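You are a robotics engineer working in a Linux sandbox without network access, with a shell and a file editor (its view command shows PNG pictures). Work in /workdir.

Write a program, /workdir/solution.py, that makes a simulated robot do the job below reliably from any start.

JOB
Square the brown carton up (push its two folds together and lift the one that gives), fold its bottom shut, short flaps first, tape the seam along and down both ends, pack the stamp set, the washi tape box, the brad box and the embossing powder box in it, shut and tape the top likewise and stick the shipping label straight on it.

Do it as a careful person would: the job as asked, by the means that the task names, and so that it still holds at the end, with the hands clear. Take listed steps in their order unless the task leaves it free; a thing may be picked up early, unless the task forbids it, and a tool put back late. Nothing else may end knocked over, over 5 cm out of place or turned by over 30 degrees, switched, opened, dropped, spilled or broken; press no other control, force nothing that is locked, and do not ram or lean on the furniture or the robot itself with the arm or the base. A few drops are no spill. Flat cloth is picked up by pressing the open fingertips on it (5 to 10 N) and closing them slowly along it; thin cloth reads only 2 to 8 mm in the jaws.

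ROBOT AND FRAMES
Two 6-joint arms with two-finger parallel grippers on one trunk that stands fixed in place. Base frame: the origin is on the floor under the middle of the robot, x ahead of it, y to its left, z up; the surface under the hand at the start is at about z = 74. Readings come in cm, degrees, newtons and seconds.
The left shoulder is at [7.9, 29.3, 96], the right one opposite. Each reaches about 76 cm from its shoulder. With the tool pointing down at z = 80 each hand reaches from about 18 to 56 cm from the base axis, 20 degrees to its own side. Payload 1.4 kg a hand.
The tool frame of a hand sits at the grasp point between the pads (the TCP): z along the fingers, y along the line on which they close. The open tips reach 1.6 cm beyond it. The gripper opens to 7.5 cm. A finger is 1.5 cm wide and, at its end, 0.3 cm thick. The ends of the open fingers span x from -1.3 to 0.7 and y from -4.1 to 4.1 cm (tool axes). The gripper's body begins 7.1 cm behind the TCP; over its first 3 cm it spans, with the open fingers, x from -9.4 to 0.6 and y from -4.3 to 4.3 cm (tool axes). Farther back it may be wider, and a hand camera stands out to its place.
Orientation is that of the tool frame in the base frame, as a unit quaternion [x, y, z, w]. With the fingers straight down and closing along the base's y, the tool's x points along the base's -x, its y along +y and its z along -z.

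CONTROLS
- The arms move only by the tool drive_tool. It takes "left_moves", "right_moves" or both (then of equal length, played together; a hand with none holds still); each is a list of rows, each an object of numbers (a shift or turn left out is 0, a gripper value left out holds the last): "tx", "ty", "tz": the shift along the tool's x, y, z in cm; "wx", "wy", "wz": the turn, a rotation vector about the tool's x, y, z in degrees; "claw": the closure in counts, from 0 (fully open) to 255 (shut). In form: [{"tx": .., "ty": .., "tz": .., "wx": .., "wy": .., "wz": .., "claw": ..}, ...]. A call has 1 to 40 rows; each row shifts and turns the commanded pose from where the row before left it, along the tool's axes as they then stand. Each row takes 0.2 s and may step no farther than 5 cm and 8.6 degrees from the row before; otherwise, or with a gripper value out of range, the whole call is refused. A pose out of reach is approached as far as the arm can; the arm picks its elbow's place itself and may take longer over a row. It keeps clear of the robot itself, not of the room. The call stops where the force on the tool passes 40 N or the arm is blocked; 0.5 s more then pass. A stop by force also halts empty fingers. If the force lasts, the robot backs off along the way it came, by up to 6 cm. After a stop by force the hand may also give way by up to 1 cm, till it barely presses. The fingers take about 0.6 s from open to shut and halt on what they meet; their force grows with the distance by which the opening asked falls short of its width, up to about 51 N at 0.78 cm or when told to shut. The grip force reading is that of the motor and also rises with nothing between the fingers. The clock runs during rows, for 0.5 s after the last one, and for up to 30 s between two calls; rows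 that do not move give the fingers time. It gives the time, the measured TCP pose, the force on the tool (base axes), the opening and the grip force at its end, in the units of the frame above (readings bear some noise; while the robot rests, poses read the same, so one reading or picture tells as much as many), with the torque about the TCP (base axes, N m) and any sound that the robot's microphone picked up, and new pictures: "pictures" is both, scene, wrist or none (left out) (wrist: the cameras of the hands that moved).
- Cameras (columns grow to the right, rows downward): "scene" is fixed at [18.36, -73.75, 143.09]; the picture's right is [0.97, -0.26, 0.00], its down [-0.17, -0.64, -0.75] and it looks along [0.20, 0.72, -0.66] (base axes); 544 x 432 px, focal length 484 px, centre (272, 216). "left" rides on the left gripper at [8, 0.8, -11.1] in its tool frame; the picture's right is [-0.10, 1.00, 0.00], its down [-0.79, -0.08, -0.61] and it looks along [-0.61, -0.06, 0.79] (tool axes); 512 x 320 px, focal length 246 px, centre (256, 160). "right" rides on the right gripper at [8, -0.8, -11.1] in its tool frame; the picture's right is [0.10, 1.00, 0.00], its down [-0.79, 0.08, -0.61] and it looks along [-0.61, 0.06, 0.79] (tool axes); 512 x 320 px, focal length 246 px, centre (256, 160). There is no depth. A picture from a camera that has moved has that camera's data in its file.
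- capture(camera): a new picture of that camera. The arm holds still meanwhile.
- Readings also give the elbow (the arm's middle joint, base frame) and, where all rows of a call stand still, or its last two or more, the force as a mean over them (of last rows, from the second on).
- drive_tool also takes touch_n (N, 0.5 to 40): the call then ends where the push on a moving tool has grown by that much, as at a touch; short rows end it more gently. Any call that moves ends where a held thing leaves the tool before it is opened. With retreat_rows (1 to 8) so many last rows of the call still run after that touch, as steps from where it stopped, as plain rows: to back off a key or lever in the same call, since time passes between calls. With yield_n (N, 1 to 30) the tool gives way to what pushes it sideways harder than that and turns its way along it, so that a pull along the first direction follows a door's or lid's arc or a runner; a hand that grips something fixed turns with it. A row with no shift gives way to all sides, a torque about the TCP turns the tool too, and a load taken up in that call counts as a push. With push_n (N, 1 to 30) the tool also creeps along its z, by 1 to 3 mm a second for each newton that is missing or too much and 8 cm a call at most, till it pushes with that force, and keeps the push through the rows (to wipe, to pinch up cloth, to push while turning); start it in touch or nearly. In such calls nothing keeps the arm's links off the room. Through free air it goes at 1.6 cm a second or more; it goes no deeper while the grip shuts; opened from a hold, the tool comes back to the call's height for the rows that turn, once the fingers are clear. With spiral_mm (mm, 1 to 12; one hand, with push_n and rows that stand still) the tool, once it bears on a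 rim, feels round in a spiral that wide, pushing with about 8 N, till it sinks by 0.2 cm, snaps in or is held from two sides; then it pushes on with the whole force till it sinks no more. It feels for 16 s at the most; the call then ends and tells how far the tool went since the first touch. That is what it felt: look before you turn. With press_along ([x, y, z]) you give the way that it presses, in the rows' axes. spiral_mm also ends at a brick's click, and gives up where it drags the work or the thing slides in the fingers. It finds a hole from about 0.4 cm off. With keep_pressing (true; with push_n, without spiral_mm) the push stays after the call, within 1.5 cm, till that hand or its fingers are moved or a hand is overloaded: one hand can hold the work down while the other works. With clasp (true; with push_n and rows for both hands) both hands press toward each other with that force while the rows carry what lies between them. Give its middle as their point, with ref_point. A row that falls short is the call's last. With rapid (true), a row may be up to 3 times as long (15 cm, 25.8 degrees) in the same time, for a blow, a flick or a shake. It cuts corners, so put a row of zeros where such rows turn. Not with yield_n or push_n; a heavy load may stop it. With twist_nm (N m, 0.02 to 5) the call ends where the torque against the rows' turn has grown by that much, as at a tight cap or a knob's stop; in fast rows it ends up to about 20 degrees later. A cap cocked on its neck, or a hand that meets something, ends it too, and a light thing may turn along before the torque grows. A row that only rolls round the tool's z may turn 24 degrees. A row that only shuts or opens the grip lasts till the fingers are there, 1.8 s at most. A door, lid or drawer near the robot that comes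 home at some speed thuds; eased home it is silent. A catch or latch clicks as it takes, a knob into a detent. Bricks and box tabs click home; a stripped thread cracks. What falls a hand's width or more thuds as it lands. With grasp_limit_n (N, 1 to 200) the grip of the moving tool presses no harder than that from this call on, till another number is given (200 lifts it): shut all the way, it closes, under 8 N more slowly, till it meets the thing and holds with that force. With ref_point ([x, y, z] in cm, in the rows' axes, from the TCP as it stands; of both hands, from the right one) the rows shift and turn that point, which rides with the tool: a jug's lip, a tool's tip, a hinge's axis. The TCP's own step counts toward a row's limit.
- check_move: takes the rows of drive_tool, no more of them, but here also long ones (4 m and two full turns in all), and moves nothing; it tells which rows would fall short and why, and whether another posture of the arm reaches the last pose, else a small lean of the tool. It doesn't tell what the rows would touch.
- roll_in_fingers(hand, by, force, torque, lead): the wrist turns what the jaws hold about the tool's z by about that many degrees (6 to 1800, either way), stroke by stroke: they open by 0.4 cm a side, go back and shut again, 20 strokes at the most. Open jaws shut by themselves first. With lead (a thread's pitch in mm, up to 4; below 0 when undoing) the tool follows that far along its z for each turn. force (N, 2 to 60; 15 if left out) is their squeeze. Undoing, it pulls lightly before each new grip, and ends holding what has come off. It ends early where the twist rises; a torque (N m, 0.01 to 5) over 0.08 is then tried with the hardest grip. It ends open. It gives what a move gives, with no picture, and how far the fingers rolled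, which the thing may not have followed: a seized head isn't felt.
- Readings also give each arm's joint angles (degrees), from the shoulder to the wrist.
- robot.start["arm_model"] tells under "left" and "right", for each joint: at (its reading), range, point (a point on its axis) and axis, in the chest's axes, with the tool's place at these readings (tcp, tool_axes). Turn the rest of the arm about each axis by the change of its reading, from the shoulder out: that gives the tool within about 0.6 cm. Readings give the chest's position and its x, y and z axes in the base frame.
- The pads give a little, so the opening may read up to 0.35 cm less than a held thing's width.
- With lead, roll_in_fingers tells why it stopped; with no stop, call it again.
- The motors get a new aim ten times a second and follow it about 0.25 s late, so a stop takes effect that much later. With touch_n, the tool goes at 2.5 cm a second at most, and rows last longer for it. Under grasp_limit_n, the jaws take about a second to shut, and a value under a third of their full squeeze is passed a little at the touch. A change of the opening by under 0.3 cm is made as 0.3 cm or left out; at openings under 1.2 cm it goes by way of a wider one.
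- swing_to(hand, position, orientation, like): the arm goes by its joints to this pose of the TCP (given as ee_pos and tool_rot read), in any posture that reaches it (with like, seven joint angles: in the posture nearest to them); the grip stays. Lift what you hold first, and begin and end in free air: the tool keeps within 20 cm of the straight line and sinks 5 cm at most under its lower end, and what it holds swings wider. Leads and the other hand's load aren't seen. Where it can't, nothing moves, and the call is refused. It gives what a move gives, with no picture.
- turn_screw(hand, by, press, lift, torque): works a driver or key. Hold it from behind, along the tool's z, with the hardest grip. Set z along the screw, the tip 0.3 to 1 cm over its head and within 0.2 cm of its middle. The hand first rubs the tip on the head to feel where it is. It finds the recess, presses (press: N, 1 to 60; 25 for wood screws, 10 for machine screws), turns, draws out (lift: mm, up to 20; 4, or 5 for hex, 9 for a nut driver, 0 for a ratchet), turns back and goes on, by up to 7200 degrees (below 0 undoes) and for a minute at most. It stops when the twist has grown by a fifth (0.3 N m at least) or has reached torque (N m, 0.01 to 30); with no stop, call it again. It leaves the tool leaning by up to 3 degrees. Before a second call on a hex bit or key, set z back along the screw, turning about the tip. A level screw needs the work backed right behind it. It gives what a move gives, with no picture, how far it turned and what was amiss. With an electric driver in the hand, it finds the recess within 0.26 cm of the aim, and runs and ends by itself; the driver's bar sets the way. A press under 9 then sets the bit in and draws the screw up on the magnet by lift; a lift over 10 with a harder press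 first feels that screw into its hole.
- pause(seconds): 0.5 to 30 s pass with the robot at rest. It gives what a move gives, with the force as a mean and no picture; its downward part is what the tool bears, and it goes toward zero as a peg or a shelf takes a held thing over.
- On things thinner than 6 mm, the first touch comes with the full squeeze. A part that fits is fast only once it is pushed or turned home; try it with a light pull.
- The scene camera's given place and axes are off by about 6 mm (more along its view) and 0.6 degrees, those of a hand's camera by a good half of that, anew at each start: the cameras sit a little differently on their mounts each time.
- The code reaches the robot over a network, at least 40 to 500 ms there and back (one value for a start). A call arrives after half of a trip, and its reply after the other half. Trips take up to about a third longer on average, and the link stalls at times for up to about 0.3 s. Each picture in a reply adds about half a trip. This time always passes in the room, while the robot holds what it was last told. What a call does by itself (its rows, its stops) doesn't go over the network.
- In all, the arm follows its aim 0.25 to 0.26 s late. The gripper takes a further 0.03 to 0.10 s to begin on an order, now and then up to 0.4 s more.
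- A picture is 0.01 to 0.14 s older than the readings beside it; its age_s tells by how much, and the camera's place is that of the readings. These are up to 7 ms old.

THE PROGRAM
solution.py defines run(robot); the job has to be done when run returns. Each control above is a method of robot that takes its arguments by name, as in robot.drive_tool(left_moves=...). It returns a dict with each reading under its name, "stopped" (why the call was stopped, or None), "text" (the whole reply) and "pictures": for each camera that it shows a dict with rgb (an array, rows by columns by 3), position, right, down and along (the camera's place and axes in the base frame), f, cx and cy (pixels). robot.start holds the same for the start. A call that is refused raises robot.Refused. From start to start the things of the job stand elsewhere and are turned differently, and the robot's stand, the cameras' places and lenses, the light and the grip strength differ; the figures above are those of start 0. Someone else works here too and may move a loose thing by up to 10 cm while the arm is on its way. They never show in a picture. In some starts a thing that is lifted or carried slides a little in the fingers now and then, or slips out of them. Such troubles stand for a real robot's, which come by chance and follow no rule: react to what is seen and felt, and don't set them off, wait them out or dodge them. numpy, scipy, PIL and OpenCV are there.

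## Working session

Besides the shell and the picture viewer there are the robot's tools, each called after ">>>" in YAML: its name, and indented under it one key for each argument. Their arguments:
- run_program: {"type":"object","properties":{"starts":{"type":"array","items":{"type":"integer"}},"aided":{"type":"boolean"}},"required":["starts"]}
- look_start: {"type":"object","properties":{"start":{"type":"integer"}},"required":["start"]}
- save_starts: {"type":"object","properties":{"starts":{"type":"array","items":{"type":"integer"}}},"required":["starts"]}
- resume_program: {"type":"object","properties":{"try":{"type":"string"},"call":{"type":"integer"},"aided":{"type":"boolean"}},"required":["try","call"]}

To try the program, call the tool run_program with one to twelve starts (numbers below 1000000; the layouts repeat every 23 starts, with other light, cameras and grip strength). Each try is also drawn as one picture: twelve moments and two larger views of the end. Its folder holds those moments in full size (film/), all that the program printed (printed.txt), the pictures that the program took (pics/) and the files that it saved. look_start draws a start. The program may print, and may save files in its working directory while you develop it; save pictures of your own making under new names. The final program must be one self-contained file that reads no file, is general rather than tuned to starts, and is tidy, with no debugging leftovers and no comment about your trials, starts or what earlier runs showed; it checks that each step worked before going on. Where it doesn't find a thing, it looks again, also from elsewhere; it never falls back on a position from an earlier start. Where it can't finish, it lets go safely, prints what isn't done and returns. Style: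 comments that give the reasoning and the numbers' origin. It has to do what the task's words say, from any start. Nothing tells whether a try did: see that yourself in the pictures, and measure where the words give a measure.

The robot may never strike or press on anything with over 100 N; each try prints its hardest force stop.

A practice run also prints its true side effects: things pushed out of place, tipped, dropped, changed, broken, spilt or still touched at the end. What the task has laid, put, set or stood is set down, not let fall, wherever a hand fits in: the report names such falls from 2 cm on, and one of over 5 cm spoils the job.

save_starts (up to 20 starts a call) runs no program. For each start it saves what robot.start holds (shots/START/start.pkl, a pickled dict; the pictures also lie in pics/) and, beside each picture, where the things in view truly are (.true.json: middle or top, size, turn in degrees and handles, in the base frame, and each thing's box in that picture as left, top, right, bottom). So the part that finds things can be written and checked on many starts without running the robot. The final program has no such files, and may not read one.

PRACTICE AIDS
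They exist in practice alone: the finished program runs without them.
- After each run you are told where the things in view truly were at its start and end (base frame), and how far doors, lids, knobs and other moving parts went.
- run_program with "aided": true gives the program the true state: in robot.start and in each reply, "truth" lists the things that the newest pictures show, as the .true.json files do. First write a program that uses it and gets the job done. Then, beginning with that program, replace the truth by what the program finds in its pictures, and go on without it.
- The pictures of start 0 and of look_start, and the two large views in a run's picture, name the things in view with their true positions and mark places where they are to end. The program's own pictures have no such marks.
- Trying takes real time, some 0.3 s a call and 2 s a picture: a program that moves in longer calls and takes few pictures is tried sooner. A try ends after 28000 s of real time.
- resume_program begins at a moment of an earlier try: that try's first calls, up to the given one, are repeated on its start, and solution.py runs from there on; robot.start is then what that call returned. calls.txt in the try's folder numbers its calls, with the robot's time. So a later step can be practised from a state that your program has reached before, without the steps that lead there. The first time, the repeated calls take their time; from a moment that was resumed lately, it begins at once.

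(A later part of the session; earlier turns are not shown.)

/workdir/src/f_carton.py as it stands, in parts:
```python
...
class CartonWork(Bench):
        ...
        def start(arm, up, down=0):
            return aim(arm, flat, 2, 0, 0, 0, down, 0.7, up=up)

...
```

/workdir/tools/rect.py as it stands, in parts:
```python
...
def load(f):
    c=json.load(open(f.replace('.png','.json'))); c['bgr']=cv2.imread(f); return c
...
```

```bash
cd /workdir && cat tools/maps.py; python - <<'E'
import pickle
st=pickle.load(open('/workdir/shots/2/start.pkl','rb'))
print({k:(v if k not in('pictures','arm_model','text') else '..') for k,v in st.items()})
import json
print(json.load(open('/workdir/shots/2/pics/000_scene.true.json')))
E
```

```text
import json, glob, numpy as np, cv2
def things(n):
    T={}
    for f in glob.glob(f'shots/{n}/pics/*.true.json'):
        t=json.load(open(f))
        for x in (t if isinstance(t,list) else t['things']): T[x['name']]=x
    return T
if __name__=='__main__':
    s=2.4; W=int(130*s); H=int(80*s)
    M=np.full((H*5,W*5,3),255,np.uint8)
    names=set()
    for n in range(23):
        T=things(n); names|=set(T)
        im=np.full((H,W,3),245,np.uint8)
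        def px(p): return (int((50-p[1])*s),int((88-p[0])*s))
        def box(c,sz,yaw,col,th=-1):
            a=np.radians(yaw); u=np.array([np.cos(a),np.sin(a)]); v=np.array([-u[1],u[0]]); c=np.array(c[:2])
            P=np.array([px(c+i*u*sz[0]/2+j*v*sz[1]/2) for i,j in((1,1),(1,-1),(-1,-1),(-1,1))])
            cv2.fillPoly(im,[P],col) if th<0 else cv2.polylines(im,[P],True,col,th)
        for y in (30,-30):
            for r in (18,56): cv2.circle(im,px((6,y)),int(r*s),(200,200,200),1)
        for k,t in T.items():
            if 'size' not in t or 'centre' not in t: continue
            col={'stamp':(0,128,255),'washi':(200,0,160),'brad':(0,180,0),'embos':(0,220,220),'label f':(60,60,60),'shipp':(255,200,200),'red t':(0,0,220),'carton l':(180,180,180)}
            c=[v for q,v in col.items() if k.startswith(q)]
            if k=='brown carton':
                a=np.radians(t['yaw']); box(np.array(t['centre'][:2])+7*np.array([np.cos(a),np.sin(a)]),(34,24),t['yaw'],(90,140,190))
            else: box(t['centre'],t['size'],t['yaw'],c[0] if c else (255,0,0),-1 if c and not k.startswith(('red','shipp')) else 1)
        cv2.putText(im,str(n),(3,12),0,.45,(0,0,0),1); cv2.rectangle(im,(0,0),(W-1,H-1),(0,0,0),1)
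        r,c=divmod(n,5); M[r*H:(r+1)*H,c*W:(c+1)*W]=im
        g=lambda k:(T[k]['centre'][:2],T[k]['yaw']) if k in T else None
        print(n,'carton',g('brown carton'),'gun',g('red tape gun'),'leaf',g('carton leaflet'),'label',g('shipping label'))
    cv2.imwrite('v/maps.png',M); print(sorted(n for n in names if 'brown' not in n))
{'stopped': None, 'text': '..', 'time_s': 0.0, 'left_ee_pos': [28.55, 42.73, 95.3], 'left_tool_rot': [-0.002, 1.0, 0.007, -0.003], 'left_contact_force': [0.3, -0.1, 0.2], 'left_wrist_torque': [0.02, 0.03, 0.01], 'left_grip_width': 7.49, 'left_finger_force': 0.1, 'left_joint angles': [-24.9, 6.0, 0.0, 104.5, 69.5, 90.8, -24.5], 'left_elbow': [10.3, 32.0, 122.3], 'right_ee_pos': [33.09, -21.09, 95.53], 'right_tool_rot': [-0.001, 1.0, 0.004, -0.004], 'right_contact_force': [-0.8, 0.3, -0.4], 'right_wrist_torque': [-0.03, 0.0, 0.01], 'right_grip_width': 7.49, 'right_finger_force': 0.1, 'right_joint angles': [15.5, 12.7, 0.0, 96.2, 71.5, 89.5, 15.5], 'right_elbow': [13.49, -27.89, 121.79], 'chest position': [0.01, -0.01, 95.98], 'chest axes': [[1.0, 0.0, 0.0], [0.0, 1.0, 0.0], [0.0, 0.0, 1.0]], 'pictures': '..', 'arm_model': '..'}
{'time_s': 0.0, 'things': [{'name': 'stamp set', 'centre': [29.1, 4.6, 75.5], 'size': [7.8, 4.8, 3.0], 'yaw': 161.0, 'tilt': 0, 'foot_top_z': [74.0, 77.0], 'box': [222, 216, 249, 235]}, {'name': 'brown carton inside', 'top': [25.3, -15.5, 81.3], 'size': [18.8, 12.8], 'yaw': -68.0}, {'name': 'washi tape box', 'centre': [23.1, 16.6, 75.9], 'size': [7.2, 4.6, 3.8], 'yaw': -5.0, 'tilt': 0, 'foot_top_z': [74.0, 77.8]}, {'name': 'brad box', 'centre': [41.5, 8.3, 75.2], 'size': [6.4, 4.2, 2.4], 'yaw': -69.0, 'tilt': 0, 'foot_top_z': [74.0, 76.4], 'box': [257, 198, 276, 219]}, {'name': 'embossing powder box', 'centre': [49.5, -10.8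, 75.7], 'size': [6.8, 4.4, 3.4], 'yaw': -55.0, 'tilt': 0, 'foot_top_z': [74.0, 77.4], 'box': [306, 226, 334, 251]}, {'name': 'shipping label', 'centre': [53.1, 12.2, 81.5], 'size': [7.6, 11.4, 0.0], 'yaw': -93.0, 'tilt': 0, 'foot_top_z': [81.4, 81.6], 'box': [277, 170, 316, 182]}, {'name': 'brown carton back wall', 'centre': [34.5, -26.9, 75.1], 'moves': 'turns', 'axis': [-0.92, -0.38, 0.0], 'pivot': [38.3, -36.1, 74.9], 'now': 178.0, 'shut_open': [90.0, 0.0], 'box': [258, 264, 339, 323]}, {'name': 'brown carton back top flap', 'centre': [42.2, -23.7, 75.1], 'handles': [[44.7, -22.6, 75.1]], 'moves': 'turns', 'axis': [-0.38, 0.92, 0.0], 'pivot': [38.9, -25.0, 75.1], 'now': 0.0, 'shut_open': [90.0, 0.0], 'box': [284, 253, 354, 301]}, {'name': 'brown carton back bottom flap', 'centre': [26.7, -30.1, 75.1], 'handles': [[25.4, -34.1, 75.1]], 'moves': 'turns', 'axis': [0.38, -0.92, 0.0], 'pivot': [30.0, -28.7, 75.1], 'now': 0.0, 'shut_open': [90.0, 0.0], 'box': [240, 283, 313, 339]}, {'name': 'brown carton left wall', 'centre': [28.0, -11.1, 74.8], 'moves': 'turns', 'axis': [-0.92, -0.38, 0.0], 'pivot': [30.7, -17.6, 74.9], 'now': 2.0, 'shut_open': [90.0, 0.0], 'box': [224, 243, 281, 282]}, {'name': 'brown carton front top flap', 'centre': [36.9, -10.7, 74.2], 'handles': [[39.4, -9.7, 74.2]], 'moves': 'turns', 'axis': [0.38, -0.92, 0.0], 'pivot': [33.6, -12.1, 74.2], 'now': 0.0, 'shut_open': [90.0, 0.0]}, {'name': 'brown carton left top flap', 'centre': [35.4, -8.1, 74.8], 'handles': [[37.9, -7.1, 74.8]], 'moves': 'turns', 'axis': [-0.38, 0.92, -0.03], 'pivot': [32.1, -9.5, 74.8], 'now': 0.0, 'shut_open': [90.0, 0.0], 'box': [247, 232, 298, 265]}, {'name': 'brown carton front bottom flap', 'centre': [21.4, -17.1, 74.2], 'handles': [[17.6, -15.2, 74.2]], 'moves': 'turns', 'axis':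 [-0.38, 0.92, 0.0], 'pivot': [24.7, -15.8, 74.2], 'now': 0.0, 'shut_open': [90.0, 0.0], 'box': [238, 284, 257, 311]}, {'name': 'brown carton left bottom flap', 'centre': [20.6, -14.2, 74.8], 'handles': [[18.9, -17.3, 74.9]], 'moves': 'turns', 'axis': [0.38, -0.92, 0.03], 'pivot': [23.9, -12.8, 74.8], 'now': 0.0, 'shut_open': [90.0, 0.0], 'box': [220, 259, 258, 296]}, {'name': 'red tape gun', 'centre': [37.4, -46.9, 76.9], 'size': [30.7, 12.5, 5.8], 'yaw': 10.0, 'tilt': 0, 'foot_top_z': [74.0, 79.8], 'handles': [[28.5, -50.2, 76.9]], 'box': [295, 307, 408, 380]}, {'name': 'carton leaflet', 'centre': [65.8, -18.4, 87.3], 'size': [42.0, 19.3, 26.5], 'yaw': -91.0, 'tilt': 0, 'foot_top_z': [74.0, 100.5], 'box': [323, 127, 458, 303]}]}
```

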